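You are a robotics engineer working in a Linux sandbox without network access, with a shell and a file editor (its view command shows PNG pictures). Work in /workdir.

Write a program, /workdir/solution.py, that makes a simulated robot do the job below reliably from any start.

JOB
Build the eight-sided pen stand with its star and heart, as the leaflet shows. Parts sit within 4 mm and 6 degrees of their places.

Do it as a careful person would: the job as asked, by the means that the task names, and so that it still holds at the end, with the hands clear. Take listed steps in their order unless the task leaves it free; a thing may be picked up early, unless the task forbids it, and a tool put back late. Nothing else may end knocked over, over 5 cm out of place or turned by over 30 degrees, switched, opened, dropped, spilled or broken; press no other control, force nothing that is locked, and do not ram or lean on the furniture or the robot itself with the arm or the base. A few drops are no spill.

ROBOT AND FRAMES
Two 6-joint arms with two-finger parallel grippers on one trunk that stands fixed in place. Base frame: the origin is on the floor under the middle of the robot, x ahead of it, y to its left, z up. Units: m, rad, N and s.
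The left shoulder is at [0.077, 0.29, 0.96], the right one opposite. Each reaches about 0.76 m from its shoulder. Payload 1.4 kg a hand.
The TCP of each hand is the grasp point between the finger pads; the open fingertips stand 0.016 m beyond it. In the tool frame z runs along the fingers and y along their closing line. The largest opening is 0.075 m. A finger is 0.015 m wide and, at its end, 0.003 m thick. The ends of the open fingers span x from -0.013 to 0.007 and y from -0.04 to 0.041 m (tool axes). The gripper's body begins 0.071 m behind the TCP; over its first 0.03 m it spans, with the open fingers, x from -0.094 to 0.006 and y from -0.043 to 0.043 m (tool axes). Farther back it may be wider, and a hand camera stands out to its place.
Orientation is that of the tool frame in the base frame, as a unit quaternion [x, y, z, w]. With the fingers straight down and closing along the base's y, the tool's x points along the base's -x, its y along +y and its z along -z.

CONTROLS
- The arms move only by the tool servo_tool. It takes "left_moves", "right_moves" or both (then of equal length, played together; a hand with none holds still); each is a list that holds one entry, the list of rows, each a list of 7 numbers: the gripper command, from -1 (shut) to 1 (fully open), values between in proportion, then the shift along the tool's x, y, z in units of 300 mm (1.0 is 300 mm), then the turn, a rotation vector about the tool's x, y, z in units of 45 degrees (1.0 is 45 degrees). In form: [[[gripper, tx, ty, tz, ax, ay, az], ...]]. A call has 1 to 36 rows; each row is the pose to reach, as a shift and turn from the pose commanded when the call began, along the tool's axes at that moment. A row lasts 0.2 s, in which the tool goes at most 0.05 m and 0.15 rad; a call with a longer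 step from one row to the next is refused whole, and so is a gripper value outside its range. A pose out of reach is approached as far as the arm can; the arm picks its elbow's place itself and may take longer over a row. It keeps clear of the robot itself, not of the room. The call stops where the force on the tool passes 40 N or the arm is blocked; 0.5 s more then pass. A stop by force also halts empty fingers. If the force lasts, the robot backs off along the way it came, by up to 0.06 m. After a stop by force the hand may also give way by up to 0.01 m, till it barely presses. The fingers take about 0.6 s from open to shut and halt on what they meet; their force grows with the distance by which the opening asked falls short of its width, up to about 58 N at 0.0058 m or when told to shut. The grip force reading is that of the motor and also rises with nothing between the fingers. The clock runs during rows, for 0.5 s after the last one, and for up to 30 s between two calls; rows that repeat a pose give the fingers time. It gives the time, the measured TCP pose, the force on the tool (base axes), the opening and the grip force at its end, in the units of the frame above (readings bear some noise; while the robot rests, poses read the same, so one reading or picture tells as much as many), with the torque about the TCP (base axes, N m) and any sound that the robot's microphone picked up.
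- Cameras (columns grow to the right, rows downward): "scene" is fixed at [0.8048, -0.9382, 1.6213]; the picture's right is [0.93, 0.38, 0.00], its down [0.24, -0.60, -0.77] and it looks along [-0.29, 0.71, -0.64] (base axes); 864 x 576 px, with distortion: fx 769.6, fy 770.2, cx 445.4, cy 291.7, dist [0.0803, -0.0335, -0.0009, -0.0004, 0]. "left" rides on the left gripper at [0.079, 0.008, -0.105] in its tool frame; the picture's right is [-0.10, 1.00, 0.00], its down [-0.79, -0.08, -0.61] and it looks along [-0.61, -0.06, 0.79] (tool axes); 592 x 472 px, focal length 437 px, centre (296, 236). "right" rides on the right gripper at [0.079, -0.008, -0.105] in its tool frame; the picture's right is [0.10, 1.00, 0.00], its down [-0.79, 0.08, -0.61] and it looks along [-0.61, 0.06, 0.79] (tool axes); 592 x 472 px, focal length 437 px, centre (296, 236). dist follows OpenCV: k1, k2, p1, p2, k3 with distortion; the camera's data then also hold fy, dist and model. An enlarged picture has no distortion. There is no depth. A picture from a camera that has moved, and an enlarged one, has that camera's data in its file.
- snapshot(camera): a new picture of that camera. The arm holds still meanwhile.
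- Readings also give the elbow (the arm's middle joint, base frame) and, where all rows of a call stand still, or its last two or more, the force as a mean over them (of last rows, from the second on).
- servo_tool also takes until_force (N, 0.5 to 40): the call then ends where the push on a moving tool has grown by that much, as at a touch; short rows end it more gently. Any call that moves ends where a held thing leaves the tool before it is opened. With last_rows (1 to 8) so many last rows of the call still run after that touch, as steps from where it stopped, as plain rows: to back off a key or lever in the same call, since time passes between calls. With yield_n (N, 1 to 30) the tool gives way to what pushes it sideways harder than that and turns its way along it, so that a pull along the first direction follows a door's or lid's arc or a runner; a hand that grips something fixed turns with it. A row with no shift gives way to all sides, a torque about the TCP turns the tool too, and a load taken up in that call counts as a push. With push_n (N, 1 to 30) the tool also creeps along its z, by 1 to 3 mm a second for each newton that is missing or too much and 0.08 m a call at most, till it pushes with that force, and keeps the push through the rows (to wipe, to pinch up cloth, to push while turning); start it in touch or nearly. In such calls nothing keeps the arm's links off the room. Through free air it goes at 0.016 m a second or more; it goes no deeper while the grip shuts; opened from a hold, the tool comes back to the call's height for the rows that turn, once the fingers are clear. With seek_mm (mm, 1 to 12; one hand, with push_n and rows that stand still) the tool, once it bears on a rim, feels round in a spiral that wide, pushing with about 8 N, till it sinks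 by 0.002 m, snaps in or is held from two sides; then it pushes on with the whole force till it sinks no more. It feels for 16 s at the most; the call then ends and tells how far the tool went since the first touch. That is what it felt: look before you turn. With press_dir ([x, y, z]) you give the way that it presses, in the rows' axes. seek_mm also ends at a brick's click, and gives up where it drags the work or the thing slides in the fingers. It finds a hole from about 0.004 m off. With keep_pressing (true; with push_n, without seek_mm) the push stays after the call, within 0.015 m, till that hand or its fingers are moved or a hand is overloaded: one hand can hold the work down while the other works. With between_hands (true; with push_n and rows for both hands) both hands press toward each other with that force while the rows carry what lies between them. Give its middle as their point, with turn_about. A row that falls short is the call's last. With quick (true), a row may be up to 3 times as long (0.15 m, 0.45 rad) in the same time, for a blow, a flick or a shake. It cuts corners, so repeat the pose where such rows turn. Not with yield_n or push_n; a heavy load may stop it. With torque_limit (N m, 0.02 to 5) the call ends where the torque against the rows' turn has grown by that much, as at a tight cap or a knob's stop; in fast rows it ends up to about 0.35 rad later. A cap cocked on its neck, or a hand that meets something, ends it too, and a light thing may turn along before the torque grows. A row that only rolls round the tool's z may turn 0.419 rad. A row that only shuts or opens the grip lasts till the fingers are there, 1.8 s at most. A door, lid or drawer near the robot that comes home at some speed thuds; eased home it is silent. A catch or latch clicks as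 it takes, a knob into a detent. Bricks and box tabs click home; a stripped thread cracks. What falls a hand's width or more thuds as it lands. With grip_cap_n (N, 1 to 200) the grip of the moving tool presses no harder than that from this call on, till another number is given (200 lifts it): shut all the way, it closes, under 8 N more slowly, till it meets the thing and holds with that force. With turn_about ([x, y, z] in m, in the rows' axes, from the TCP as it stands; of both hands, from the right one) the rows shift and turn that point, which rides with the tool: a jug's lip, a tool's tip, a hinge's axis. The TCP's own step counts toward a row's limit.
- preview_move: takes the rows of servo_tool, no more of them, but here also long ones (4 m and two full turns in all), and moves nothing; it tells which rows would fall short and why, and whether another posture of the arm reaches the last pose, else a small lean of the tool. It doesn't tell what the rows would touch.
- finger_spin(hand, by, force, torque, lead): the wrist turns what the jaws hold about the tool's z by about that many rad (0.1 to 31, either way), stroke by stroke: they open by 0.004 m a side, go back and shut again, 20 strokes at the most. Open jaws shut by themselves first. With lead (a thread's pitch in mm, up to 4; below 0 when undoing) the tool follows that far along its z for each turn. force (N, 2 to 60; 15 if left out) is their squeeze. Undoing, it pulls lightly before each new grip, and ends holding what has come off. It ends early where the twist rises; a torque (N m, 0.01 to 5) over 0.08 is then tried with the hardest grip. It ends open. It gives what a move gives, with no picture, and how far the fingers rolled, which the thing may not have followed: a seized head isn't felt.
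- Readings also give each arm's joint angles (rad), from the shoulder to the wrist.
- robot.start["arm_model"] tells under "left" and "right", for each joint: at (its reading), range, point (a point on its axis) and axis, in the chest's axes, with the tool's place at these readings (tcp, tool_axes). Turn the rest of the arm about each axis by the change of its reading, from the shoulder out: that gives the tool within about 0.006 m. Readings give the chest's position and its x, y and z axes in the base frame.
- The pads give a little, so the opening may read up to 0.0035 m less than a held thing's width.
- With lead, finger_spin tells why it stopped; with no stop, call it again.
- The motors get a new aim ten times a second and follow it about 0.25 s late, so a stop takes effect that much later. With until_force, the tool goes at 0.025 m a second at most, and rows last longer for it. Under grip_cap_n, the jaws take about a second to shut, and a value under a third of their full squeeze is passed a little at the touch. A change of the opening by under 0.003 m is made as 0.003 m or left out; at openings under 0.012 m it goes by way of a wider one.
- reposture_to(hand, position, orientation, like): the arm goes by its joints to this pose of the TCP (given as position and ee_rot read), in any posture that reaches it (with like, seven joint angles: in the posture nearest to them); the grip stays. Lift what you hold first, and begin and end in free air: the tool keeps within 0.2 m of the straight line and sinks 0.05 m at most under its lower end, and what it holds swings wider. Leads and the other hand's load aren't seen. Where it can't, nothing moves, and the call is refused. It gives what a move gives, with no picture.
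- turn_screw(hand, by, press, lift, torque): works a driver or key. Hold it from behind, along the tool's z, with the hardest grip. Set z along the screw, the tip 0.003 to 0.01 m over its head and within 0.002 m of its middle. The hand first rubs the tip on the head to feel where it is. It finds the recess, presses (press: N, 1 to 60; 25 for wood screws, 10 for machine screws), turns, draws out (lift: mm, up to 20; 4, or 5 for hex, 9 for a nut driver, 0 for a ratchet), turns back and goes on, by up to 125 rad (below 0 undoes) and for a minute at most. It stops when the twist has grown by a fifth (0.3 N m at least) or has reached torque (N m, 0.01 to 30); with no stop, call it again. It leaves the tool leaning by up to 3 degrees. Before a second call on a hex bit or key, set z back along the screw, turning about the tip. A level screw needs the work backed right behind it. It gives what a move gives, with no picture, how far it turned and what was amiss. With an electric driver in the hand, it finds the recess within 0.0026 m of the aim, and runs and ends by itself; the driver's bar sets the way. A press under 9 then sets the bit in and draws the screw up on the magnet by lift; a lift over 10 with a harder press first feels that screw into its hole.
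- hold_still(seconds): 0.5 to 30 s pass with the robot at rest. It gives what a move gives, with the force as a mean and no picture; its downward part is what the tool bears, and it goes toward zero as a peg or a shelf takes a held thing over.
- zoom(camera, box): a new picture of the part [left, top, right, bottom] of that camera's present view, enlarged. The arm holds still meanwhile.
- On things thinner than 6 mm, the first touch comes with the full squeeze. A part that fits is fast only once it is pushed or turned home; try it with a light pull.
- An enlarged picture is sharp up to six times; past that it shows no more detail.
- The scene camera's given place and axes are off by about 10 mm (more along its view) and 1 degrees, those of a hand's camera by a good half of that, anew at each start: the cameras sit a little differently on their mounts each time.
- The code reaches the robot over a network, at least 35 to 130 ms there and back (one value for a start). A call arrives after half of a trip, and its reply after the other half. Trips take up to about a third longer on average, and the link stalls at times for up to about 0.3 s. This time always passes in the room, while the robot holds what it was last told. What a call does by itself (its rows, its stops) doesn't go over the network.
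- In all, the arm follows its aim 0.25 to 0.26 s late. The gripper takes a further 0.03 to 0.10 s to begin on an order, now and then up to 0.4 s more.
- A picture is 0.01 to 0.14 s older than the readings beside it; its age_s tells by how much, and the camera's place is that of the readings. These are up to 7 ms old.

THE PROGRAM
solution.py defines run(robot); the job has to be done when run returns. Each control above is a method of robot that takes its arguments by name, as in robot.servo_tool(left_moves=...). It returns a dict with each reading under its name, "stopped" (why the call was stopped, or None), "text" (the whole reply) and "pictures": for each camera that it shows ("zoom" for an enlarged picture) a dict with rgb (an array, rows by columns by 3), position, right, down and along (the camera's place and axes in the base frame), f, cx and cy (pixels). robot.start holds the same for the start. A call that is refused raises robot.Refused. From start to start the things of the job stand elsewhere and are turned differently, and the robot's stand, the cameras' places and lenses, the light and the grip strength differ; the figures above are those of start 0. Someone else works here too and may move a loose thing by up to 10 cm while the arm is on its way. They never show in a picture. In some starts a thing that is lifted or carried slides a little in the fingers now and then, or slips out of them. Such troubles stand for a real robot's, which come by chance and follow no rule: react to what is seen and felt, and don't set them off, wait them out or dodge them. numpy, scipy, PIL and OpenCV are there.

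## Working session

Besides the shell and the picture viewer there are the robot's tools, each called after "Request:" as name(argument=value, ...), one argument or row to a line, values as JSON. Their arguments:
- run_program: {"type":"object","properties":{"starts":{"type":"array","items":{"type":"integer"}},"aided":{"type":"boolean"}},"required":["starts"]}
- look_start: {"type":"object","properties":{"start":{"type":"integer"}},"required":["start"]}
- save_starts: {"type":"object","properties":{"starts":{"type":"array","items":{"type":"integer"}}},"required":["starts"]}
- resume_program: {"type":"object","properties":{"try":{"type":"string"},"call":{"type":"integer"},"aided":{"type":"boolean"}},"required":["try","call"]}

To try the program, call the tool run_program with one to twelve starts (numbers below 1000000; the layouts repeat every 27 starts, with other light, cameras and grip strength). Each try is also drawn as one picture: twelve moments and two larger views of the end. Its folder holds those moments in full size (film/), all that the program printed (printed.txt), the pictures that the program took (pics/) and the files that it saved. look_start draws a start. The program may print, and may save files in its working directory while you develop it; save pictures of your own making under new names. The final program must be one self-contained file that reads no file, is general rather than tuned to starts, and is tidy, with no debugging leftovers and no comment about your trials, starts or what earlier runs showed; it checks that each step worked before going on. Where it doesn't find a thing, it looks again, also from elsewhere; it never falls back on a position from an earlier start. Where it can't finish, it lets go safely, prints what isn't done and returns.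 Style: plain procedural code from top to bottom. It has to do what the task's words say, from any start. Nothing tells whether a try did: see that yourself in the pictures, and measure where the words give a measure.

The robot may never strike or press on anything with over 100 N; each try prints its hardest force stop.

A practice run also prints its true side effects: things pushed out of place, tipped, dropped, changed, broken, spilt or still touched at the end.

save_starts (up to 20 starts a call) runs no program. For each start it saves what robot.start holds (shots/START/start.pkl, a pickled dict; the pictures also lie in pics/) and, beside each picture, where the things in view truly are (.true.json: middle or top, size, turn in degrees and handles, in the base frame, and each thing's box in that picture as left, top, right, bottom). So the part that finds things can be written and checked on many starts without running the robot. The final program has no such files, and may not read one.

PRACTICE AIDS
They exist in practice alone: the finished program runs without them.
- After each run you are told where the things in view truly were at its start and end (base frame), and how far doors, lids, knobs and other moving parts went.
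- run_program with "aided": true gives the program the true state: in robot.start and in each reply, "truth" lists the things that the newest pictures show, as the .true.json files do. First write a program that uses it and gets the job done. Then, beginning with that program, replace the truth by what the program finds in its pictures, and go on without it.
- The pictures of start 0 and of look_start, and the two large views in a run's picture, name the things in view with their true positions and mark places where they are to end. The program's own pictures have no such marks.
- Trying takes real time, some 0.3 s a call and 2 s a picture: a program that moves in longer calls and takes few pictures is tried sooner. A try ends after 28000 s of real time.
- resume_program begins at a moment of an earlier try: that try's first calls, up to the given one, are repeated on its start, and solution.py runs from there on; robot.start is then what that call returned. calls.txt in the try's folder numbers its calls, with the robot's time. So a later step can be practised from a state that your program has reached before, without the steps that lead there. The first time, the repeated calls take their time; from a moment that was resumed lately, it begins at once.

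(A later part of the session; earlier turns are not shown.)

Request:
run_program(
  starts=[336,337,338,339,340,341,342,343,344,345,346,347],
)

```text
start 336: the program ran to its end; ended at 874 s after 568 calls; force stops 0; side effects: none; picture: runs/070_start336/film.png
truly, at the start (base frame, m): pen stand base middle [0.467, -0.109, 0.76], turned -135.0 degrees; card liner middle [0.583, -0.016, 0.776], turned 145.0 degrees; eight-sided rim middle [0.723, -0.273, 0.749], turned -109.0 degrees; card star middle [0.45, 0.111, 0.814], turned -42.0 degrees; card heart middle [0.493, 0.069, 0.784], turned -42.0 degrees; plain stave middle [0.325, -0.032, 0.803], turned -42.0 degrees; green stave middle [0.356, 0.003, 0.803], turned -42.0 degrees; plain stave middle [0.396, -0.033, 0.803], turned -42.0 degrees; green stave middle [0.365, -0.068, 0.803], turned -42.0 degrees; plain stave middle [0.427, 0.001, 0.803], turned -42.0 degrees; green stave middle [0.387, 0.037, 0.803], turned -42.0 degrees; plain stave middle [0.418, 0.071, 0.803], turned -42.0 degrees; green stave middle [0.458, 0.035, 0.803], turned -42.0 degrees; stave holder middle [0.405, 0.017, 0.75], turned -42.0 degrees; pen stand leaflet middle [0.723, 0.098, 0.873], turned -50.0 degrees
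truly, at the end (base frame, m): pen stand base middle [0.512, -0.08, 0.76], turned 12.0 degrees; card liner middle [0.537, -0.074, 0.806], turned -27.0 degrees; eight-sided rim middle [0.538, -0.073, 0.866], turned -80.0 degrees; card star middle [0.457, -0.067, 0.822], turned 12.0 degrees; card heart middle [0.466, -0.114, 0.792], turned 11.0 degrees; plain stave middle [0.568, -0.069, 0.811], turned -78.0 degrees; green stave middle [0.555, -0.049, 0.811], turned -33.0 degrees; plain stave middle [0.544, -0.105, 0.811], turned -168.0 degrees; green stave middle [0.563, -0.091, 0.811], turned -123.0 degrees; plain stave middle [0.531, -0.044, 0.811], turned -168.0 degrees; green stave middle [0.521, -0.1, 0.811], turned -33.0 degrees; plain stave middle [0.507, -0.081, 0.811], turned -78.0 degrees; green stave middle [0.511, -0.058, 0.811], turned -123.0 degrees; stave holder middle [0.404, 0.018, 0.75], turned -42.0 degrees
The pen stand is built.

start 337: the program ran to its end; ended at 895 s after 514 calls; force stops 0; side effects: none; picture: runs/070_start337/film.png
truly, at the start (base frame, m): pen stand base middle [0.579, -0.052, 0.76], turned -151.0 degrees; card liner middle [0.43, -0.108, 0.776], turned 67.0 degrees; eight-sided rim middle [0.675, -0.249, 0.749], turned 118.0 degrees; card star middle [0.448, 0.126, 0.814], turned -41.0 degrees; card heart middle [0.492, 0.085, 0.784], turned -41.0 degrees; plain stave middle [0.326, -0.018, 0.803], turned -41.0 degrees; green stave middle [0.357, 0.016, 0.803], turned -41.0 degrees; plain stave middle [0.397, -0.019, 0.803], turned -41.0 degrees; green stave middle [0.367, -0.054, 0.803], turned -41.0 degrees; plain stave middle [0.427, 0.015, 0.803], turned -41.0 degrees; green stave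 middle [0.387, 0.051, 0.803], turned -41.0 degrees; plain stave middle [0.417, 0.086, 0.803], turned -41.0 degrees; green stave middle [0.458, 0.05, 0.803], turned -41.0 degrees; stave holder middle [0.405, 0.031, 0.75], turned -41.0 degrees
truly, at the end (base frame, m): pen stand base middle [0.5, -0.088, 0.76], turned 9.0 degrees; card liner middle [0.525, -0.085, 0.806], turned -66.0 degrees; eight-sided rim middle [0.527, -0.084, 0.866], turned 145.0 degrees; card star middle [0.445, -0.073, 0.822], turned 9.0 degrees; card heart middle [0.453, -0.12, 0.792], turned 8.0 degrees; plain stave middle [0.556, -0.079, 0.811], turned -80.0 degrees; green stave middle [0.543, -0.06, 0.811], turned -35.0 degrees; plain stave middle [0.531, -0.115, 0.811], turned -170.0 degrees; green stave middle [0.551, -0.102, 0.811], turned -125.0 degrees; plain stave middle [0.521, -0.054, 0.811], turned -171.0 degrees; green stave middle [0.508, -0.109, 0.811], turned -35.0 degrees; plain stave middle [0.495, -0.089, 0.811], turned -81.0 degrees; green stave middle [0.501, -0.066, 0.811], turned -125.0 degrees; stave holder middle [0.404, 0.033, 0.75], turned -41.0 degrees
The pen stand is built.

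start 338: the program ran to its end; ended at 876 s after 542 calls; force stops 0; side effects: none; picture: runs/070_start338/film.png
truly, at the start (base frame, m): pen stand base middle [0.595, -0.086, 0.76], turned 99.0 degrees; card liner middle [0.55, -0.28, 0.776], turned 51.0 degrees; eight-sided rim middle [0.689, -0.273, 0.749], turned 88.0 degrees; card star middle [0.485, 0.162, 0.814], turned -36.0 degrees; card heart middle [0.533, 0.125, 0.784], turned -36.0 degrees; plain stave middle [0.376, 0.008, 0.803], turned -36.0 degrees; green stave middle [0.403, 0.046, 0.803], turned -36.0 degrees; plain stave middle [0.447, 0.014, 0.803], turned -36.0 degrees; green stave middle [0.42, -0.024, 0.803], turned -36.0 degrees; plain stave middle [0.474, 0.051, 0.803], turned -36.0 degrees; green stave middle [0.431, 0.083, 0.803], turned -36.0 degrees; plain stave middle [0.458, 0.12, 0.803], turned -36.0 degrees; green stave middle [0.501, 0.088, 0.803], turned -36.0 degrees; stave holder middle [0.451, 0.064, 0.75], turned -36.0 degrees
truly, at the end (base frame, m): pen stand base middle [0.539, -0.064, 0.76], turned 15.0 degrees; card liner middle [0.564, -0.058, 0.806], turned 28.0 degrees; eight-sided rim middle [0.565, -0.057, 0.866], turned 105.0 degrees; card star middle [0.483, -0.055, 0.822], turned 15.0 degrees; card heart middle [0.496, -0.101, 0.792], turned 14.0 degrees; plain stave middle [0.572, -0.087, 0.811], turned -164.0 degrees; green stave middle [0.579, -0.031, 0.811], turned -29.0 degrees; plain stave middle [0.593, -0.05, 0.811], turned -74.0 degrees; green stave middle [0.591, -0.072, 0.811], turned -119.0 degrees; plain stave middle [0.534, -0.066, 0.811], turned -75.0 degrees; green stave middle [0.549, -0.085, 0.811], turned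 -29.0 degrees; plain stave middle [0.557, -0.028, 0.811], turned -164.0 degrees; green stave middle [0.537, -0.042, 0.811], turned -119.0 degrees; stave holder middle [0.45, 0.065, 0.75], turned -36.0 degrees
The pen stand is built.

start 339: the program ran to its end; ended at 866 s after 558 calls; force stops 0; side effects: none; picture: runs/070_start339/film.png
truly, at the start (base frame, m): pen stand base middle [0.694, -0.094, 0.76], turned -36.0 degrees; card liner middle [0.67, -0.232, 0.776], turned -125.0 degrees; eight-sided rim middle [0.549, -0.133, 0.749], turned -31.0 degrees; card star middle [0.506, 0.165, 0.814], turned -41.0 degrees; card heart middle [0.55, 0.124, 0.784], turned -41.0 degrees; plain stave middle [0.386, 0.019, 0.803], turned -41.0 degrees; green stave middle [0.416, 0.054, 0.803], turned -41.0 degrees; plain stave middle [0.457, 0.019, 0.803], turned -41.0 degrees; green stave middle [0.427, -0.016, 0.803], turned -41.0 degrees; plain stave middle [0.486, 0.054, 0.803], turned -41.0 degrees; green stave middle [0.445, 0.089, 0.803], turned -41.0 degrees; plain stave middle [0.475, 0.124, 0.803], turned -41.0 degrees; green stave middle [0.516, 0.089, 0.803], turned -41.0 degrees; stave holder middle [0.464, 0.069, 0.75], turned -41.0 degrees
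truly, at the end (base frame, m): pen stand base middle [0.54, -0.062, 0.76], turned 11.0 degrees; card liner middle [0.565, -0.058, 0.806], turned -136.0 degrees; eight-sided rim middle [0.566, -0.058, 0.866], turned -35.0 degrees; card star middle [0.485, -0.049, 0.822], turned 11.0 degrees; card heart middle [0.494, -0.096, 0.792], turned 11.0 degrees; plain stave middle [0.572, -0.088, 0.811], turned -169.0 degrees; green stave middle [0.582, -0.033, 0.811], turned -34.0 degrees; plain stave middle [0.595, -0.052, 0.811], turned -79.0 degrees; green stave middle [0.591, -0.075, 0.811], turned -124.0 degrees; plain stave middle [0.535, -0.064, 0.811], turned -79.0 degrees; green stave middle [0.548, -0.083, 0.811], turned -34.0 degrees; plain stave middle [0.56, -0.028, 0.811], turned -169.0 degrees; green stave middle [0.541, -0.04, 0.811], turned -124.0 degrees; stave holder middle [0.462, 0.071, 0.75], turned -41.0 degrees
The pen stand is built.

start 340: the program ran to its end; ended at 950 s after 627 calls; force stops 0; side effects: none; picture: runs/070_start340/film.png
truly, at the start (base frame, m): pen stand base middle [0.568, -0.029, 0.76], turned -41.0 degrees; card liner middle [0.512, -0.161, 0.776], turned 66.0 degrees; eight-sided rim middle [0.628, -0.238, 0.749], turned -119.0 degrees; card star middle [0.439, 0.107, 0.814], turned -44.0 degrees; card heart middle [0.481, 0.064, 0.784], turned -44.0 degrees; plain stave middle [0.31, -0.031, 0.803], turned -44.0 degrees; green stave middle [0.342, 0.002, 0.803], turned -44.0 degrees; plain stave middle [0.381, -0.035, 0.803], turned -44.0 degrees; green stave middle [0.349, -0.069, 0.803], turned -44.0 degrees; plain stave middle [0.413, -0.002, 0.803], turned -44.0 degrees; green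 stave middle [0.374, 0.035, 0.803], turned -44.0 degrees; plain stave middle [0.406, 0.068, 0.803], turned -44.0 degrees; green stave middle [0.445, 0.031, 0.803], turned -44.0 degrees; stave holder middle [0.392, 0.015, 0.75], turned -44.0 degrees
truly, at the end (base frame, m): pen stand base middle [0.491, -0.09, 0.76], turned 7.0 degrees; card liner middle [0.517, -0.087, 0.806], turned 35.0 degrees; eight-sided rim middle [0.516, -0.087, 0.866], turned -128.0 degrees; card star middle [0.437, -0.076, 0.822], turned 7.0 degrees; card heart middle [0.443, -0.121, 0.792], turned 7.0 degrees; plain stave middle [0.521, -0.118, 0.811], turned -172.0 degrees; green stave middle [0.536, -0.063, 0.811], turned -37.0 degrees; plain stave middle [0.547, -0.083, 0.811], turned -83.0 degrees; green stave middle [0.541, -0.106, 0.811], turned -128.0 degrees; plain stave middle [0.486, -0.091, 0.811], turned -83.0 degrees; green stave middle [0.498, -0.112, 0.811], turned -38.0 degrees; plain stave middle [0.513, -0.056, 0.811], turned -173.0 degrees; green stave middle [0.492, -0.068, 0.811], turned -127.0 degrees; stave holder middle [0.39, 0.016, 0.75], turned -44.0 degrees
Trouble: the star part sits crooked
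The pen stand is built.

start 341: the program ran to its end; ended at 880 s after 532 calls; force stops 0; side effects: none; picture: runs/070_start341/film.png
truly, at the start (base frame, m): pen stand base middle [0.561, -0.011, 0.76], turned 67.0 degrees; card liner middle [0.443, -0.098, 0.776], turned -69.0 degrees; eight-sided rim middle [0.588, -0.196, 0.749], turned -14.0 degrees; card star middle [0.444, 0.18, 0.814], turned -38.0 degrees; card heart middle [0.49, 0.142, 0.784], turned -38.0 degrees; plain stave middle [0.33, 0.03, 0.803], turned -38.0 degrees; green stave middle [0.358, 0.066, 0.803], turned -38.0 degrees; plain stave middle [0.401, 0.033, 0.803], turned -38.0 degrees; green stave middle [0.373, -0.004, 0.803], turned -38.0 degrees; plain stave middle [0.429, 0.069, 0.803], turned -38.0 degrees; green stave middle [0.387, 0.102, 0.803], turned -38.0 degrees; plain stave middle [0.415, 0.138, 0.803], turned -38.0 degrees; green stave middle [0.457, 0.105, 0.803], turned -38.0 degrees; stave holder middle [0.406, 0.083, 0.75], turned -38.0 degrees
truly, at the end (base frame, m): pen stand base middle [0.501, -0.023, 0.76], turned 17.0 degrees; card liner middle [0.526, -0.016, 0.806], turned -107.0 degrees; eight-sided rim middle [0.526, -0.016, 0.866], turned -29.0 degrees; card star middle [0.444, -0.012, 0.822], turned 17.0 degrees; card heart middle [0.459, -0.061, 0.792], turned 16.0 degrees; plain stave middle [0.535, -0.045, 0.811], turned -163.0 degrees; green stave middle [0.541, 0.011, 0.811], turned -28.0 degrees; plain stave middle [0.555, -0.007, 0.811], turned -73.0 degrees; green stave middle [0.554, -0.031, 0.811], turned -118.0 degrees; plain stave middle [0.496, -0.025, 0.811], turned -73.0 degrees; green stave middle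 [0.512, -0.043, 0.811], turned -29.0 degrees; plain stave middle [0.518, 0.014, 0.811], turned -163.0 degrees; green stave middle [0.499, -0.001, 0.811], turned -119.0 degrees; stave holder middle [0.404, 0.085, 0.75], turned -38.0 degrees
The pen stand is built.

start 342: the program ran to its end; ended at 983 s after 629 calls; force stops 0; side effects: none; picture: runs/070_start342/film.png
truly, at the start (base frame, m): pen stand base middle [0.607, -0.02, 0.76], turned 51.0 degrees; card liner middle [0.752, -0.18, 0.776], turned 110.0 degrees; eight-sided rim middle [0.618, -0.264, 0.749], turned 154.0 degrees; card star middle [0.49, 0.146, 0.814], turned -36.0 degrees; card heart middle [0.537, 0.11, 0.784], turned -36.0 degrees; plain stave middle [0.382, -0.009, 0.803], turned -36.0 degrees; green stave middle [0.409, 0.028, 0.803], turned -36.0 degrees; plain stave middle [0.453, -0.003, 0.803], turned -36.0 degrees; green stave middle [0.426, -0.04, 0.803], turned -36.0 degrees; plain stave middle [0.48, 0.035, 0.803], turned -36.0 degrees; green stave middle [0.436, 0.066, 0.803], turned -36.0 degrees; plain stave middle [0.463, 0.103, 0.803], turned -36.0 degrees; green stave middle [0.506, 0.072, 0.803], turned -36.0 degrees; stave holder middle [0.456, 0.048, 0.75], turned -36.0 degrees
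truly, at the end (base frame, m): pen stand base middle [0.546, -0.075, 0.76], turned 12.0 degrees; card liner middle [0.571, -0.07, 0.806], turned 91.0 degrees; eight-sided rim middle [0.571, -0.07, 0.866], turned 147.0 degrees; card star middle [0.49, -0.063, 0.822], turned 12.0 degrees; card heart middle [0.5, -0.11, 0.792], turned 12.0 degrees; plain stave middle [0.578, -0.1, 0.811], turned -168.0 degrees; green stave middle [0.587, -0.045, 0.811], turned -33.0 degrees; plain stave middle [0.6, -0.063, 0.811], turned -78.0 degrees; green stave middle [0.597, -0.087, 0.811], turned -123.0 degrees; plain stave middle [0.541, -0.076, 0.811], turned -77.0 degrees; green stave middle [0.554, -0.096, 0.811], turned -33.0 degrees; plain stave middle [0.565, -0.04, 0.811], turned -168.0 degrees; green stave middle [0.545, -0.054, 0.811], turned -123.0 degrees; stave holder middle [0.453, 0.049, 0.75], turned -35.0 degrees
The pen stand is built.

start 343: the program ran to its end; ended at 908 s after 603 calls; force stops 0; side effects: none; picture: runs/070_start343/film.png
truly, at the start (base frame, m): pen stand base middle [0.492, -0.098, 0.76], turned 46.0 degrees; card liner middle [0.673, -0.318, 0.776], turned -142.0 degrees; eight-sided rim middle [0.555, -0.214, 0.749], turned 75.0 degrees; card star middle [0.448, 0.136, 0.814], turned -42.0 degrees; card heart middle [0.491, 0.095, 0.784], turned -42.0 degrees; plain stave middle [0.324, -0.007, 0.803], turned -42.0 degrees; green stave middle [0.354, 0.028, 0.803], turned -42.0 degrees; plain stave middle [0.395, -0.008, 0.803], turned -42.0 degrees; green stave middle [0.364, -0.043, 0.803], turned -42.0 degrees; plain stave middle [0.425, 0.026, 0.803], turned -42.0 degrees; green stave middle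 [0.385, 0.062, 0.803], turned -42.0 degrees; plain stave middle [0.416, 0.096, 0.803], turned -42.0 degrees; green stave middle [0.456, 0.06, 0.803], turned -42.0 degrees; stave holder middle [0.403, 0.042, 0.75], turned -42.0 degrees
truly, at the end (base frame, m): pen stand base middle [0.486, -0.086, 0.76], turned 9.0 degrees; card liner middle [0.511, -0.083, 0.806], turned -159.0 degrees; eight-sided rim middle [0.512, -0.084, 0.866], turned 51.0 degrees; card star middle [0.431, -0.073, 0.822], turned 9.0 degrees; card heart middle [0.438, -0.118, 0.792], turned 7.0 degrees; plain stave middle [0.516, -0.114, 0.811], turned -171.0 degrees; green stave middle [0.53, -0.058, 0.811], turned -36.0 degrees; plain stave middle [0.541, -0.078, 0.811], turned -81.0 degrees; green stave middle [0.536, -0.101, 0.811], turned -125.0 degrees; plain stave middle [0.48, -0.087, 0.811], turned -81.0 degrees; green stave middle [0.493, -0.108, 0.811], turned -37.0 degrees; plain stave middle [0.507, -0.053, 0.811], turned -172.0 degrees; green stave middle [0.487, -0.065, 0.811], turned -127.0 degrees; stave holder middle [0.402, 0.043, 0.75], turned -42.0 degrees
The pen stand is built.

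start 344: the program ran to its end; ended at 864 s after 478 calls; force stops 0; side effects: none; picture: runs/070_start344/film.png
truly, at the start (base frame, m): pen stand base middle [0.641, -0.149, 0.76], turned 122.0 degrees; card liner middle [0.78, -0.065, 0.776], turned -35.0 degrees; eight-sided rim middle [0.537, 0.017, 0.749], turned -92.0 degrees; card star middle [0.464, 0.203, 0.814], turned -46.0 degrees; card heart middle [0.505, 0.159, 0.784], turned -46.0 degrees; plain stave middle [0.331, 0.07, 0.803], turned -46.0 degrees; green stave middle [0.364, 0.102, 0.803], turned -46.0 degrees; plain stave middle [0.402, 0.063, 0.803], turned -46.0 degrees; green stave middle [0.369, 0.031, 0.803], turned -46.0 degrees; plain stave middle [0.435, 0.095, 0.803], turned -46.0 degrees; green stave middle [0.397, 0.134, 0.803], turned -46.0 degrees; plain stave middle [0.43, 0.166, 0.803], turned -46.0 degrees; green stave middle [0.468, 0.127, 0.803], turned -46.0 degrees; stave holder middle [0.414, 0.113, 0.75], turned -46.0 degrees
truly, at the end (base frame, m): pen stand base middle [0.491, -0.016, 0.76], turned 13.0 degrees; card liner middle [0.516, -0.011, 0.806], turned -144.0 degrees; eight-sided rim middle [0.597, 0.102, 0.749], turned -92.0 degrees; card star middle [0.465, 0.205, 0.814], turned -46.0 degrees; card heart middle [0.504, 0.16, 0.784], turned -46.0 degrees; plain stave middle [0.549, -0.003, 0.811], turned -77.0 degrees; green stave middle [0.534, 0.018, 0.811], turned -32.0 degrees; plain stave middle [0.524, -0.044, 0.811], turned -167.0 degrees; green stave middle [0.544, -0.029, 0.811], turned -122.0 degrees; plain stave middle [0.509, 0.022, 0.811], turned -167.0 degrees; green stave middle [0.498, -0.039, 0.811],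 turned -32.0 degrees; plain stave middle [0.483, -0.018, 0.811], turned -77.0 degrees; green stave middle [0.487, 0.007, 0.811], turned -122.0 degrees; stave holder middle [0.413, 0.113, 0.75], turned -46.0 degrees; pen stand leaflet middle [0.734, 0.182, 0.873], turned -45.0 degrees
Trouble: the right hand missed the plain part
Trouble: the right arm was stopped: stopped in row 36 (right hand): the arm was blocked (hand on something outside); the commanded pose is now the measured one
Trouble: the right arm was stopped: stopped in row 36 (right hand): the arm was blocked (hand on something outside); the commanded pose is now the measured one
Trouble: the right arm was stopped: stopped in row 36 (right hand): the arm was blocked (hand on something outside); the commanded pose is now the measured one
Trouble: the right arm was stopped: stopped in row 36 (right hand): the arm was blocked (hand on something outside); the commanded pose is now the measured one
Trouble: the right arm was stopped: stopped in row 36 (right hand): the arm was blocked (hand on something outside); the commanded pose is now the measured one
Trouble: the right arm was stopped: stopped in row 36 (right hand): the arm was blocked (hand on something outside); the commanded pose is now the measured one
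Trouble: the right arm was stopped: stopped in row 36 (right hand): the arm was blocked (hand on something outside); the commanded pose is now the measured one
Trouble: the right arm was stopped: stopped in row 36 (right hand): the arm was blocked (hand on something outside); the commanded pose is now the measured one
Not done: put on the rim; set the star; set the heart; make sure that the star still stands straight

start 345: the program ran to its end; ended at 930 s after 571 calls; force stops 0; side effects: none; picture: runs/070_start345/film.png
truly, at the start (base frame, m): pen stand base middle [0.538, -0.135, 0.76], turned -36.0 degrees; card liner middle [0.746, -0.149, 0.776], turned -54.0 degrees; eight-sided rim middle [0.668, -0.051, 0.749], turned -113.0 degrees; card star middle [0.51, 0.18, 0.814], turned -57.0 degrees; card heart middle [0.541, 0.129, 0.784], turned -57.0 degrees; plain stave middle [0.353, 0.075, 0.803], turned -57.0 degrees; green stave middle [0.392, 0.1, 0.803], turned -57.0 degrees; plain stave middle [0.421, 0.055, 0.803], turned -57.0 degrees; green stave middle [0.383, 0.029, 0.803], turned -57.0 degrees; plain stave middle [0.46, 0.08, 0.803], turned -57.0 degrees; green stave middle [0.43, 0.125, 0.803], turned -57.0 degrees; plain stave middle [0.469, 0.15, 0.803], turned -57.0 degrees; green stave middle [0.498, 0.105, 0.803], turned -57.0 degrees; stave holder middle [0.443, 0.101, 0.75], turned -57.0 degrees
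truly, at the end (base frame, m): pen stand base middle [0.49, -0.029, 0.76], turned 14.0 degrees; card liner middle [0.515, -0.023, 0.806], turned -76.0 degrees; eight-sided rim middle [0.516, -0.022, 0.866], turned -121.0 degrees; card star middle [0.434, -0.019, 0.822], turned 14.0 degrees; card heart middle [0.446, -0.064, 0.792], turned 13.0 degrees; plain stave middle [0.523, -0.053, 0.811], turned -166.0 degrees; green stave middle [0.531, 0.003, 0.811], turned -31.0 degrees; plain stave middle [0.545, -0.016, 0.811], turned -75.0 degrees; green stave middle [0.542, -0.039, 0.811], turned -120.0 degrees; plain stave middle [0.485, -0.03, 0.811], turned -76.0 degrees; green stave middle [0.499, -0.049, 0.811], turned -30.0 degrees; plain stave middle [0.508, 0.008, 0.811], turned -166.0 degrees; green stave middle [0.488, -0.006, 0.811], turned -121.0 degrees; stave holder middle [0.441, 0.103, 0.75], turned -57.0 degrees
The pen stand is built.

start 346: the program ran to its end; ended at 2003 s after 1520 calls; force stops 0; side effects: none; picture: runs/070_start346/film.png
truly, at the start (base frame, m): pen stand base middle [0.627, -0.002, 0.76], turned -148.0 degrees; card liner middle [0.7, -0.203, 0.776], turned 149.0 degrees; eight-sided rim middle [0.492, -0.115, 0.749], turned 84.0 degrees; card star middle [0.501, 0.127, 0.814], turned -43.0 degrees; card heart middle [0.544, 0.085, 0.784], turned -43.0 degrees; plain stave middle [0.374, -0.013, 0.803], turned -43.0 degrees; green stave middle [0.406, 0.021, 0.803], turned -43.0 degrees; plain stave middle [0.445, -0.016, 0.803], turned -43.0 degrees; green stave middle [0.414, -0.05, 0.803], turned -43.0 degrees; plain stave middle [0.477, 0.017, 0.803], turned -43.0 degrees; green stave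 middle [0.437, 0.054, 0.803], turned -43.0 degrees; plain stave middle [0.469, 0.088, 0.803], turned -43.0 degrees; green stave middle [0.508, 0.051, 0.803], turned -43.0 degrees; stave holder middle [0.455, 0.034, 0.75], turned -43.0 degrees; pen stand leaflet middle [0.732, 0.182, 0.873], turned -45.0 degrees
truly, at the end (base frame, m): pen stand base middle [0.551, -0.08, 0.76], turned 59.0 degrees; card liner middle [0.563, -0.058, 0.806], turned 116.0 degrees; eight-sided rim middle [0.606, -0.233, 0.749], turned 47.0 degrees; card star middle [0.502, 0.128, 0.814], turned -43.0 degrees; card heart middle [0.544, 0.085, 0.784], turned -43.0 degrees; plain stave middle [0.463, -0.164, 0.742], turned 17.0 degrees; green stave middle [0.406, 0.021, 0.803], turned -43.0 degrees; plain stave middle [0.593, -0.076, 0.811], turned -121.0 degrees; green stave middle [0.414, -0.049, 0.803], turned -43.0 degrees; plain stave middle [0.537, -0.042, 0.811], turned -121.0 degrees; green stave middle [0.437, 0.055, 0.803], turned -43.0 degrees; plain stave middle [0.469, 0.088, 0.803], turned -43.0 degrees; green stave middle [0.508, 0.051, 0.803], turned -43.0 degrees; stave holder middle [0.455, 0.034, 0.75], turned -43.0 degrees
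Trouble: the right hand missed the base part
Trouble: the right hand missed the base part
Trouble: the right hand missed the base part
Trouble: the right arm was stopped: stopped in row 4 (right hand): the held thing left the tool; the commanded pose is now the measured one
Trouble: the right hand missed the base part
Trouble: the right arm was stopped: stopped in row 4 (right hand): the held thing left the tool; the commanded pose is now the measured one
Trouble: the right hand missed the base part
Trouble: the plain part does not go into its hole
Trouble: the plain part does not go into its hole
Trouble: the plain part does not go into its hole
Trouble: the plain part does not go into its hole
Trouble: the plain part does not go into its hole
Trouble: the plain part does not go into its hole
Trouble: the plain part does not go into its hole
Trouble: the plain part does not go into its hole
Not done: set stave 3; set stave 4; set stave 5; set stave 6; set stave 7; set stave 8; put on the rim; set the star; set the heart; make sure that the star still stands straight

start 347: the program ran to its end; ended at 854 s after 520 calls; force stops 0; side effects: none; picture: runs/070_start347/film.png
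truly, at the start (base frame, m): pen stand base middle [0.585, -0.047, 0.76], turned -54.0 degrees; card liner middle [0.721, -0.135, 0.776], turned -68.0 degrees; eight-sided rim middle [0.593, -0.244, 0.749], turned -57.0 degrees; card star middle [0.474, 0.157, 0.814], turned -46.0 degrees; card heart middle [0.515, 0.113, 0.784], turned -46.0 degrees; plain stave middle [0.341, 0.023, 0.803], turned -46.0 degrees; green stave middle [0.374, 0.055, 0.803], turned -46.0 degrees; plain stave middle [0.412, 0.017, 0.803], turned -46.0 degrees; green stave middle [0.379, -0.016, 0.803], turned -46.0 degrees; plain stave middle [0.445, 0.049, 0.803], turned -46.0 degrees; green stave middle [0.407, 0.087, 0.803], turned -46.0 degrees; plain stave middle [0.44, 0.12, 0.803], turned -46.0 degrees; green stave middle [0.478, 0.081, 0.803], turned -46.0 degrees; stave holder middle [0.424, 0.066, 0.75], turned -46.0 degrees; pen stand leaflet middle [0.712, 0.108, 0.873], turned -45.0 degrees
truly, at the end (base frame, m): pen stand base middle [0.477, -0.073, 0.76], turned 8.0 degrees; card liner middle [0.503, -0.07, 0.806], turned -93.0 degrees; eight-sided rim middle [0.503, -0.071, 0.866], turned -38.0 degrees; card star middle [0.422, -0.056, 0.822], turned 8.0 degrees; card heart middle [0.429, -0.103, 0.792], turned 8.0 degrees; plain stave middle [0.507, -0.101, 0.811], turned -172.0 degrees; green stave middle [0.522, -0.046, 0.811], turned -37.0 degrees; plain stave middle [0.533, -0.066, 0.811], turned -82.0 degrees; green stave middle [0.528, -0.089, 0.811], turned -127.0 degrees; plain stave middle [0.472, -0.074, 0.811], turned -82.0 degrees; green stave middle [0.484, -0.095, 0.811], turned -37.0 degrees; plain stave middle [0.499, -0.039, 0.811], turned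 -172.0 degrees; green stave middle [0.478, -0.051, 0.811], turned -127.0 degrees; stave holder middle [0.421, 0.069, 0.75], turned -46.0 degrees; pen stand leaflet middle [0.712, 0.108, 0.873], turned -45.0 degrees
The pen stand is built.
```

View /workdir/runs/070_start344/film.png

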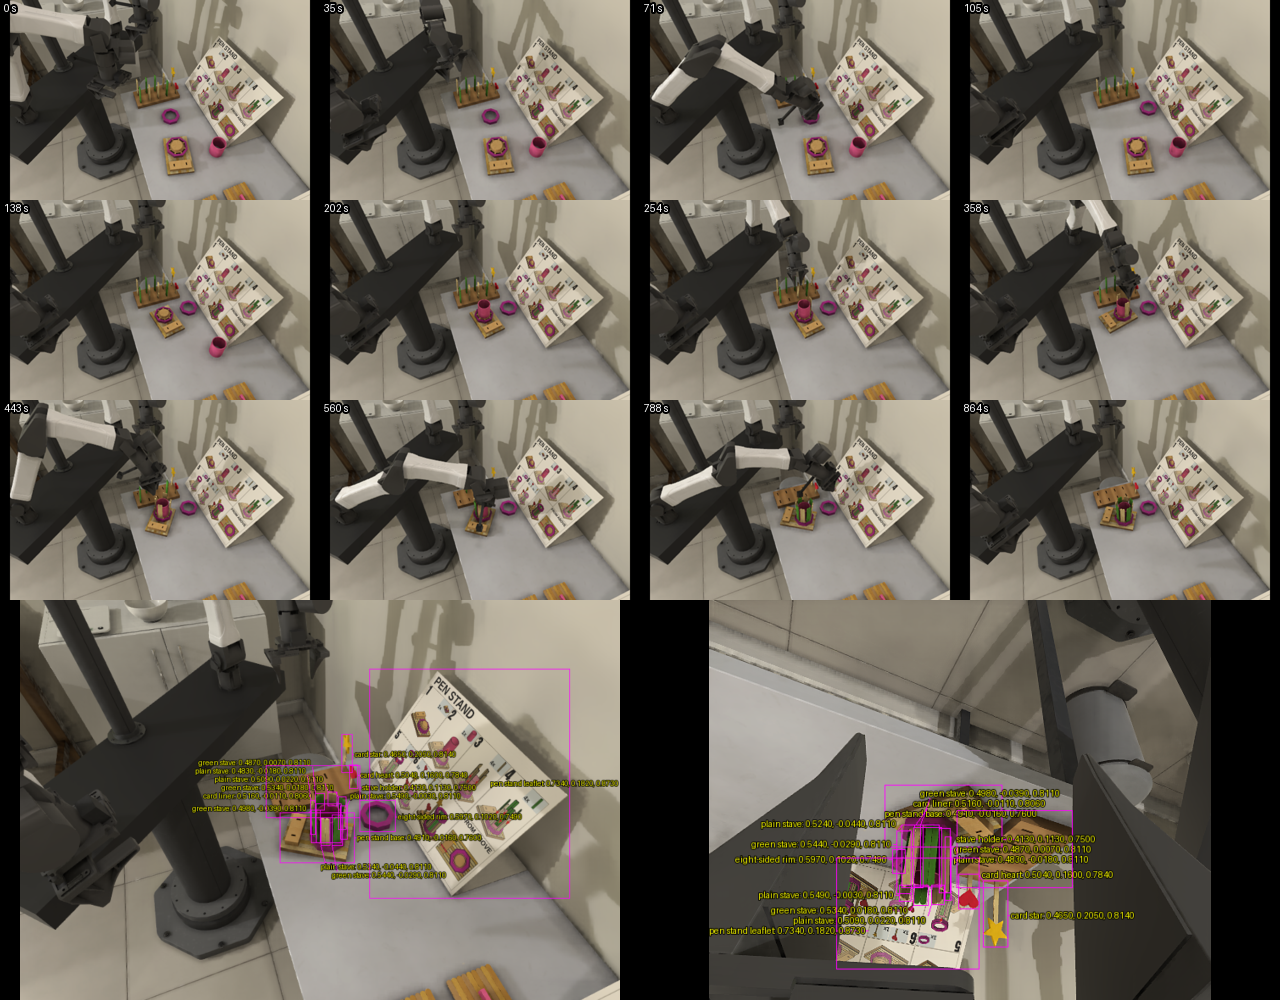

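View /workdir/runs/070_start346/film.png

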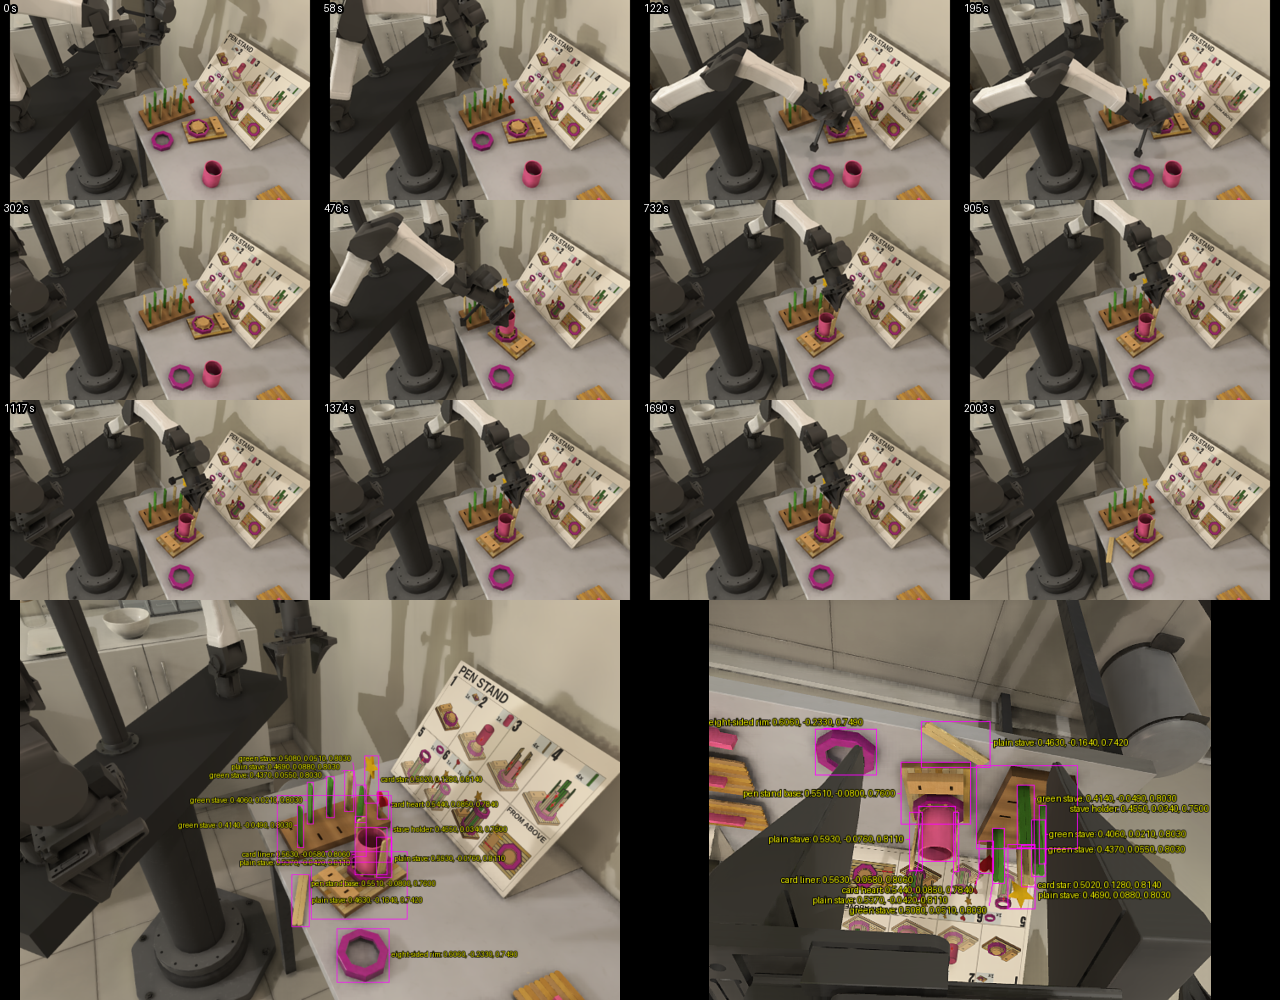

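```bash
cd /workdir && ls src dev && wc -l src/* && cat dev/build.py
```

```text
dev:
base0.py
build.py
ck.py
dry.py
ed.py
errs.py
geo1.py
geo2.py
geo3.py
harness.py
kin.py
kp.py
lib.py
mont.py
pics.py
replay.py
shares.py
sum.py
t1.py
taps.py
z1.py
zc.py

src:
a_geo.py
b_shapes.py
c_vision.py
d_arm.py
e_robot.py
f_space.py
g_look.py
g_room.py
h_start.py
i_handle.py
j_base.py
k_fallen.py
m_build.py
y_run.py
   76 src/a_geo.py
  101 src/b_shapes.py
  270 src/c_vision.py
   68 src/d_arm.py
  158 src/e_robot.py
  107 src/f_space.py
  197 src/g_look.py
   42 src/g_room.py
   73 src/h_start.py
  180 src/i_handle.py
  211 src/j_base.py
  194 src/k_fallen.py
  277 src/m_build.py
   11 src/y_run.py
 1965 total
# build.py [dev [FROM_CHECKPOINT|-] [UPTO] [extra files]]
import sys,glob
parts=[open(f).read() for f in sorted(glob.glob('/workdir/src/[a-y]_*.py'))]
a=sys.argv[1:]
if a:
    src=None
    if len(a)>1 and a[1]!='-':
        run,step=a[1].split(':'); src=glob.glob("/workdir/runs/%s*/ck_*_s%s.pkl"%(run,step))[0]; print(src)
    parts+=['\nFROM=%r\nUPTO=%s\n'%(src,a[2] if len(a)>2 else 99),open('/workdir/dev/harness.py').read()]+[open(f).read() for f in a[3:]]
open('/workdir/solution.py','w').write(''.join(parts))
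compile(''.join(parts),'solution.py','exec')
```

```bash
cd /workdir && cat src/a_geo.py src/d_arm.py src/e_robot.py src/f_space.py
```

```text
"""Builds the eight-sided pen stand: liner, four plain staves, four green staves, rim, star and heart.

The parts are found by matching their shapes with the pictures. The right hand slides and turns the base and fits the
liner and the rim; the left hand sets the staves, the star and the heart. The job begins at run(), at the end of the file.
"""

from itertools import product
from types import SimpleNamespace

import cv2
import numpy as np
from scipy.optimize import least_squares
from scipy.spatial import cKDTree
from scipy.spatial.transform import Rotation

MM = 0.001
DEG = np.pi / 180
UP = np.array([0.0, 0.0, 1.0])


# ---------------------------------------------------------------- poses

def rot(vector):
    return Rotation.from_rotvec(vector).as_matrix()


def rotvec(matrix):
    return Rotation.from_matrix(matrix[:3, :3]).as_rotvec()


def pose(position=(0, 0, 0), axes=np.eye(3)):
    result = np.eye(4)
    result[:3, :3] = axes
    result[:3, 3] = position
    return result


def shift(x=0.0, y=0.0, z=0.0):
    return pose((x, y, z))


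def turn(x=0.0, y=0.0, z=0.0):
    return pose(axes=rot((x, y, z)))


def lifted(frame, height):
    return shift(z=height) @ frame


def inv(frame):
    return np.linalg.inv(frame)


def carry(frame, points):
    return np.asarray(points) @ frame[:3, :3].T + frame[:3, 3]


def wrap(angle, period=2 * np.pi):
    return (angle + period / 2) % period - period / 2


def yaw_of(frame):
    return np.arctan2(frame[1, 0], frame[0, 0])


def heading_of(tool_pose):
    """The level direction in which the fingers lean."""
    return np.arctan2(-tool_pose[0, 1], tool_pose[1, 1])


def lean_of(frame):
    return np.arccos(np.clip(frame[2, 2], -1, 1))


def unit(vectors):
    return vectors / np.maximum(np.linalg.norm(vectors, axis=-1, keepdims=True), 1e-12)


# ---------------------------------------------------------------- the arms' geometry and its errors

SIDE = dict(right=1, left=-1)
JOINT_LOW = np.array([-2.583, -1.536, 0.035, -1.536, 0.035, -2.059])
JOINT_HIGH = np.array([3.019, 2.059, 3.054, 1.536, 3.107, 2.059])
UPPER_ARM, FOREARM, FOREARM_SET, WRIST_LINK = 0.264, 0.245, 0.06, 0.074
TCP_FROM_WRIST = np.array([0.044, 0, 0.1663])
# An arm's errors: six joint offsets, the shift and turn of its camera, the shift and turn of its foot.
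ERROR_SPREAD = np.r_[[0.04] * 6, [0.006] * 3, [0.01] * 3, [0.015] * 3, [0.004] * 3]


def shoulder(hand):
    return np.array([0.06, -0.3 * SIDE[hand], 0.96])


def about(axis, angle, position=(0, 0, 0)):
    """A pose at a position, turned about the x (0), y (1) or z (2) axis."""
    result = np.eye(4)
    i, j = (axis + 1) % 3, (axis + 2) % 3
    result[i, i] = result[j, j] = np.cos(angle)
    result[j, i], result[i, j] = np.sin(angle), -np.sin(angle)
    result[:3, 3] = position
    return result


def forward(hand, q):
    side = SIDE[hand]
    return (about(2, side * q[0], shoulder(hand)) @ about(1, q[1], (0.02, 0, 0)) @ about(1, q[2], (0, 0, UPPER_ARM))
            @ about(1, q[3], (-FOREARM_SET, 0, FOREARM)) @ about(0, side * (q[4] - np.pi / 2), (0, 0, WRIST_LINK))
            @ about(2, side * q[5]) @ pose(TCP_FROM_WRIST))


def backward(hand, frame):
    """The joint angles for a tool pose, and how much farther the elbow could stretch."""
    side = SIDE[hand]
    wrist = frame[:3, 3] - frame[:3, :3] @ TCP_FROM_WRIST - shoulder(hand)
    bearing = np.arctan2(wrist[1], wrist[0])
    axes = (about(2, -bearing) @ frame)[:3, :3]
    pitch = np.arctan2(axes[0, 2], axes[2, 2]) % (2 * np.pi)
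    out = np.hypot(*wrist[:2]) - 0.02 - WRIST_LINK * np.sin(pitch)
    high = wrist[2] - WRIST_LINK * np.cos(pitch)
    lower, kink = np.hypot(FOREARM, FOREARM_SET), np.arctan2(FOREARM_SET, FOREARM)
    bend = np.arccos(np.clip((out ** 2 + high ** 2 - UPPER_ARM ** 2 - lower ** 2) / (2 * UPPER_ARM * lower), -1, 1))
    lift = np.arctan2(out, high) - np.arctan2(lower * np.sin(bend), UPPER_ARM + lower * np.cos(bend))
    q = [side * bearing, lift, bend + kink, pitch - lift - bend - kink,
         np.pi / 2 + side * np.arcsin(np.clip(-axes[1, 2], -1, 1)), side * np.arctan2(axes[1, 0], axes[1, 1])]
    return np.array(q), UPPER_ARM + lower - np.hypot(out, high)


def foot_of(errors):
    return pose(errors[12:15], rot(errors[15:18]))


def true_tool(hand, q, errors):
    return foot_of(errors) @ forward(hand, q + errors[:6])


def link_points(hand, q):
    """Points along the upper arm and the forearm."""
    upper = about(2, SIDE[hand] * q[0], shoulder(hand)) @ about(1, q[1], (0.02, 0, 0))
    lower = upper @ about(1, q[2], (0, 0, UPPER_ARM)) @ shift(x=-FOREARM_SET)
    return np.vstack([carry(link, np.outer(np.linspace(0, UPPER_ARM, 16), UP)) for link in (upper, lower)])


def true_mount(mount, errors):
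    return mount @ pose(errors[6:9], rot(errors[9:12]))


# ---------------------------------------------------------------- moving the arms

job = SimpleNamespace()
SHAKE = np.array([0.012, 0.03, -0.03, 0.025, 0.012, 0.012])
LAG = np.array([0.0042, 0.017, 0.012, 0.014, 0.0075, 0.005])
FULL_OPENING = 0.075


class Stuck(Exception):
    """A step cannot be finished."""


def call(control, **arguments):
    reply = getattr(job.robot, control)(**arguments)
    if "left_position" in reply:
        job.reading = reply
    return reply


def read_tool(hand):
    return pose(job.reading[hand + "_position"], Rotation.from_quat(job.reading[hand + "_ee_rot"]).as_matrix())


def joints(hand):
    return backward(hand, read_tool(hand))[0]


def tool_at(hand, q):
    return true_tool(hand, q, job.arms[hand].errors)


def tool(hand):
    return tool_at(hand, joints(hand))


def opening(hand):
    return job.reading[hand + "_width"]


def joints_for(hand, frame):
    """The joint readings at which the tool truly has this pose, and the margin (m) by which it is in reach."""
    errors = job.arms[hand].errors
    q, slack = backward(hand, inv(foot_of(errors)) @ frame)
    q = q - errors[:6]
    wrist = carry(frame, -TCP_FROM_WRIST)[:2]
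    off_body = min(np.hypot(*(wrist - shoulder(hand)[:2])) - 0.17, np.hypot(*wrist) - 0.19)
    stretch = backward(hand, forward(hand, q))[1] if q[2] > 0.3 else -0.01
    return q, min(slack, stretch, 0.1 * np.minimum(q - JOINT_LOW, JOINT_HIGH - q).min(), off_body)


def in_reach(hand, frames):
    return all(joints_for(hand, frame)[1] > 6 * MM for frame in frames)


def hand_pose(point, heading, tilt):
    """The TCP at a point; the fingers, leaning by tilt from straight down, point along the heading and close across it."""
    return pose(point) @ turn(z=heading) @ turn(y=-tilt) @ np.diag([-1.0, 1, -1, 1])


def bearing(hand, point):
    return np.arctan2(*(point - shoulder(hand))[1::-1])


def send(hand, commands, **options):
    """Sends joint angles as rows."""
    arm = job.arms[hand]
    while len(commands):
        steps = [inv(forward(hand, arm.sent)) @ forward(hand, q) for q in commands[:36]]
        count = next((k for k, step in enumerate(steps) if np.linalg.norm(rotvec(step)) > 2.6), len(steps))
        rows = [[float(x) for x in (arm.grip, *step[:3, 3] / 0.3, *rotvec(step) / (45 * DEG))] for step in steps[:count]]
        reply = call("servo_tool", **{hand + "_moves": [rows]}, **options)
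        arm.sent, commands = commands[count - 1], commands[count:]
        if reply["stopped"] or "out of reach" in reply["text"]:
            for each in job.arms if reply["stopped"] else [hand]:
                job.arms[each].aim = job.arms[each].sent = joints(each)
            if "left the tool" in reply["text"]:
                arm.load = None
            raise Stuck(f"the {hand} arm was stopped: {reply['stopped'] or 'out of reach'}")


def play(hand, path):
    """Moves along joint angles, each joint led by what its friction holds back."""
    arm = job.arms[hand]
    lead, commands = arm.sent - arm.sag - arm.aim, []
    for q in path:
        lead = np.clip(lead + np.clip(4 * (q - arm.aim), -0.6 * LAG, 0.6 * LAG), -LAG, LAG)
        commands.append(q + lead + arm.sag)
        arm.aim = q
    send(hand, commands)


def eased(count):
    return (1 - np.cos(np.pi * np.arange(1, count + 1) / count)) / 2


def gap_between(first, second):
    return np.linalg.norm((second - first)[:3, 3]), np.linalg.norm(rotvec(inv(first) @ second))


def between(first, second, part):
    return pose(first[:3, 3] + part * (second - first)[:3, 3], first[:3, :3] @ rot(part * rotvec(inv(first) @ second)))


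def paced(hand, curve, pace):
    """Joint angles along a curve (from 0 to 1), eased, with at most pace (m) or 3 * pace (rad) a row."""
    frames = [forward(hand, curve(part)) for part in np.linspace(0, 1, 21)]
    fastest = max(max(far, turned / 3) for far, turned in map(gap_between, frames, frames[1:])) * 20
    return [curve(part) for part in eased(max(2, int(np.ceil(fastest * np.pi / 2 / pace))))]


def straight(hand, start, goal, pace):
    first = tool_at(hand, start)
    return paced(hand, lambda part: joints_for(hand, between(first, goal, part))[0], pace)


def step_through(hand, *goals, pace=0.003):
    """Moves through these poses in short, even steps."""
    start, path = tool_at(hand, job.arms[hand].aim), []
    for goal in goals:
        far, turned = gap_between(start, goal)
        count = max(3, int(np.ceil(max(far, turned / 3) / pace)))
        path += [joints_for(hand, between(start, goal, (k + 1) / count))[0] for k in range(count)]
        start = goal
    play(hand, path)


def nudge(hand, goal):
    """Moves to a nearby pose from where the tool has really got to."""
    job.arms[hand].aim = joints(hand)
    step_through(hand, goal, pace=0.002)


def shaken(q, strength=1.0, count=18):
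    """Commands that wiggle ever less about a posture, so that the joints' friction doesn't hold them off it."""
    return [q + SHAKE * strength * (-1) ** k * (1 - k / count) for k in range(count + 1)]


def settle(hand, goal, within_mm=1.5, tries=2):
    """Brings the tool to a nearby pose in spite of the friction."""
    arm = job.arms[hand]
    wanted = joints_for(hand, goal)[0]
    for _ in range(tries):
        send(hand, [q + arm.sag for q in straight(hand, arm.aim, goal, 0.012) + shaken(wanted)])
        arm.aim = joints(hand)
        far, turned = gap_between(tool(hand), goal)
        arm.sag = np.clip(arm.sag + 0.4 * (wanted - arm.aim), -0.04, 0.04)
        if max(far, 0.1 * turned) < within_mm * MM:
            return


def grip(hand, width, force=200, rows=4):
    """Sets the fingers' opening and the most that they squeeze. Gives the opening that they reach."""
    arm = job.arms[hand]
    arm.grip = float(np.clip(2 * width / FULL_OPENING - 1, -1, 1))
    send(hand, [arm.sent] * rows, grip_cap_n=force)
    return opening(hand)


# ---------------------------------------------------------------- keeping clear of things

HULLS = dict(
    base=[prism(box(-104, 52, -52, 52), 0, 13, 0), prism(box(-94, -62, -42, 42), 0, 29, 0),
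          prism(circle(45.5, 8), 0, 29, 0), prism(circle(26, 8), 0, 41, 0)],
    holder=SHAPES["holder"], rim=[prism(circle(43.3, 8), 0, 18, 0)],
    liner=[prism(circle(29, 12), 0, 72, 0)], tipped=[prism(circle(29, 12), 0, 72, 0, ON_SIDE)],
    star=[prism(box(-5, 5, -2, 2), 0, 90, 0), prism(box(-26, 26, -2.5, 2.5), 88, 137, 0)],
    heart=[prism(box(-5, 5, -2, 2), 0, 45, 0), prism(box(-20, 20, -2.5, 2.5), 42, 77, 0)],
    **{kind: [prism(box(-10, 10, -2, 2), 0, 114, 0)] for kind in ("plain", "green", "stave")})
BLADE = [(15.5, -6), (8, -13), (0, -21), (-10, -31), (-20, -42), (-33, -60), (-44, -97)]


def hand_points(width):
    """Points on the fingers, the gripper's body, the wrist and the camera, in the tool's axes."""
    points = [(x, side * (width / MM / 2 + thick), z) for z, edge in BLADE for side in (-1, 1)
              for x in np.linspace(edge, 5.5, int(2 - edge / 16)) for thick in (0, 3 + 0.33 * (15.5 - z))]
    points += [(x, y, z) for x in np.linspace(-97, 7, 6) for y in np.linspace(-43, 43, 5) for z in (-56, -85)]
    points += [(x, y, z) for x, y in circle(29, 8, (-44, 0)) for z in (-110, -135, -160, -190)]
    points += [(x, 0, -124) for x in (0, 20, 40, 60)]
    points += [(81 + x, y, -123 + z) for x, z in ((15, 0), (0, 15), (-15, 0), (0, -15)) for y in (-18, 0, 18)]
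    return np.array(points) * MM


def hull_points(things):
    return np.vstack([carry(frame, hull["points"][::4]) for kind, frame in things for hull in HULLS[kind]])


def gaps_to(points, things):
    """How far each point is at least from the things."""
    gaps = np.full(len(points), 0.2)
    for kind, frame in things:
        for hull in HULLS[kind]:
            near = np.flatnonzero(np.linalg.norm(points - carry(frame, hull["middle"]), axis=1) < hull["radius"] + 0.05)
            planes = hull["planes"] @ inv(frame)
            gaps[near] = np.minimum(gaps[near], (points[near] @ planes[:, :3].T + planes[:, 3]).max(1))
    return gaps


def other_hand(hand):
    return "left" if hand == "right" else "right"


def things_of(names):
    return [(job.kinds[name], job.poses[name]) for name in names]


def standing(*but):
    """The names of the things whose place is known, apart from those in a hand."""
    return [name for name in job.poses if name not in but and all(name != arm.load for arm in job.arms.values())]


def group_of(name):
    """A thing and what stands in it."""
    return [name] + [other for other in standing() if job.stands_in.get(other) == name]


def loaded_points(hand, width):
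    arm = job.arms[hand]
    load = [hull_points([(job.kinds[arm.load], arm.hold)])] if arm.load else []
    return np.vstack([hand_points(width)] + load)


def clearances(hand, frames, width, but=()):
    """For each tool pose, the least gap from the hand and its load to the things, the table and the other hand."""
    own = loaded_points(hand, width)
    points = np.vstack([carry(frame, own) for frame in frames])
    other = other_hand(hand)
    neighbour = cKDTree(carry(tool(other), loaded_points(other, opening(other))))
    gaps = np.minimum(gaps_to(points, things_of(standing(*but))), points[:, 2] - TABLE)
    gaps = np.minimum(gaps, neighbour.query(points, distance_upper_bound=0.08)[0] - 0.025)
    return gaps.reshape(len(frames), -1).min(1)


def raised(hand, frame, height, back):
    """The pose lifted, and drawn toward the shoulder by back or by as much more as its reach asks."""
    inward = -turn(z=bearing(hand, frame[:3, 3]))[:3, 0]
    choices = [pose(height * UP + inward * (back + more)) @ frame for more in np.arange(0, 0.2, 0.01)]
    return next((choice for choice in choices if joints_for(hand, choice)[1] > 0.003), frame)


def travel(hand, goal, pace=0.04):
    """Goes to a pose in free air, over or round what is in the way."""
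    arm = job.arms[hand]
    start, width = tool_at(hand, arm.aim), opening(hand)
    if joints_for(hand, goal)[1] < 0:
        raise Stuck(f"the {hand} hand cannot reach a pose that it needs")
    needed = min(0.02, clearances(hand, [start, goal], width).min() - 2 * MM)
    routes = []
    for level, back in [(0, 0)] + [(level, back) for back in (0, 0.06, 0.14) for level in (0.86, 0.9, 0.94, 0.98, 1.02)]:
        ends = [raised(hand, end, max(level - end[2, 3], 0), back) for end in (start, goal)]
        first, last = (joints_for(hand, end)[0] for end in ends)
        route = paced(hand, lambda part: first + part * (last - first), pace)
        if level:
            route = straight(hand, arm.aim, ends[0], 0.6 * pace) + route + straight(hand, last, goal, 0.6 * pace)
        else:
            route = paced(hand, lambda part: arm.aim + part * (joints_for(hand, goal)[0] - arm.aim), pace)
        fine = [a + part * (b - a) for a, b in zip([arm.aim] + route, route) for part in (1 / 3, 2 / 3, 1)]
        routes.append((clearances(hand, [tool_at(hand, q) for q in fine], width).min(), route))
        if routes[-1][0] >= needed:
            break
    gap, route = max(routes, key=lambda entry: entry[0])
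    if gap < min(needed, 4 * MM):
        raise Stuck(f"the {hand} hand finds no free way")
    play(hand, route)
```

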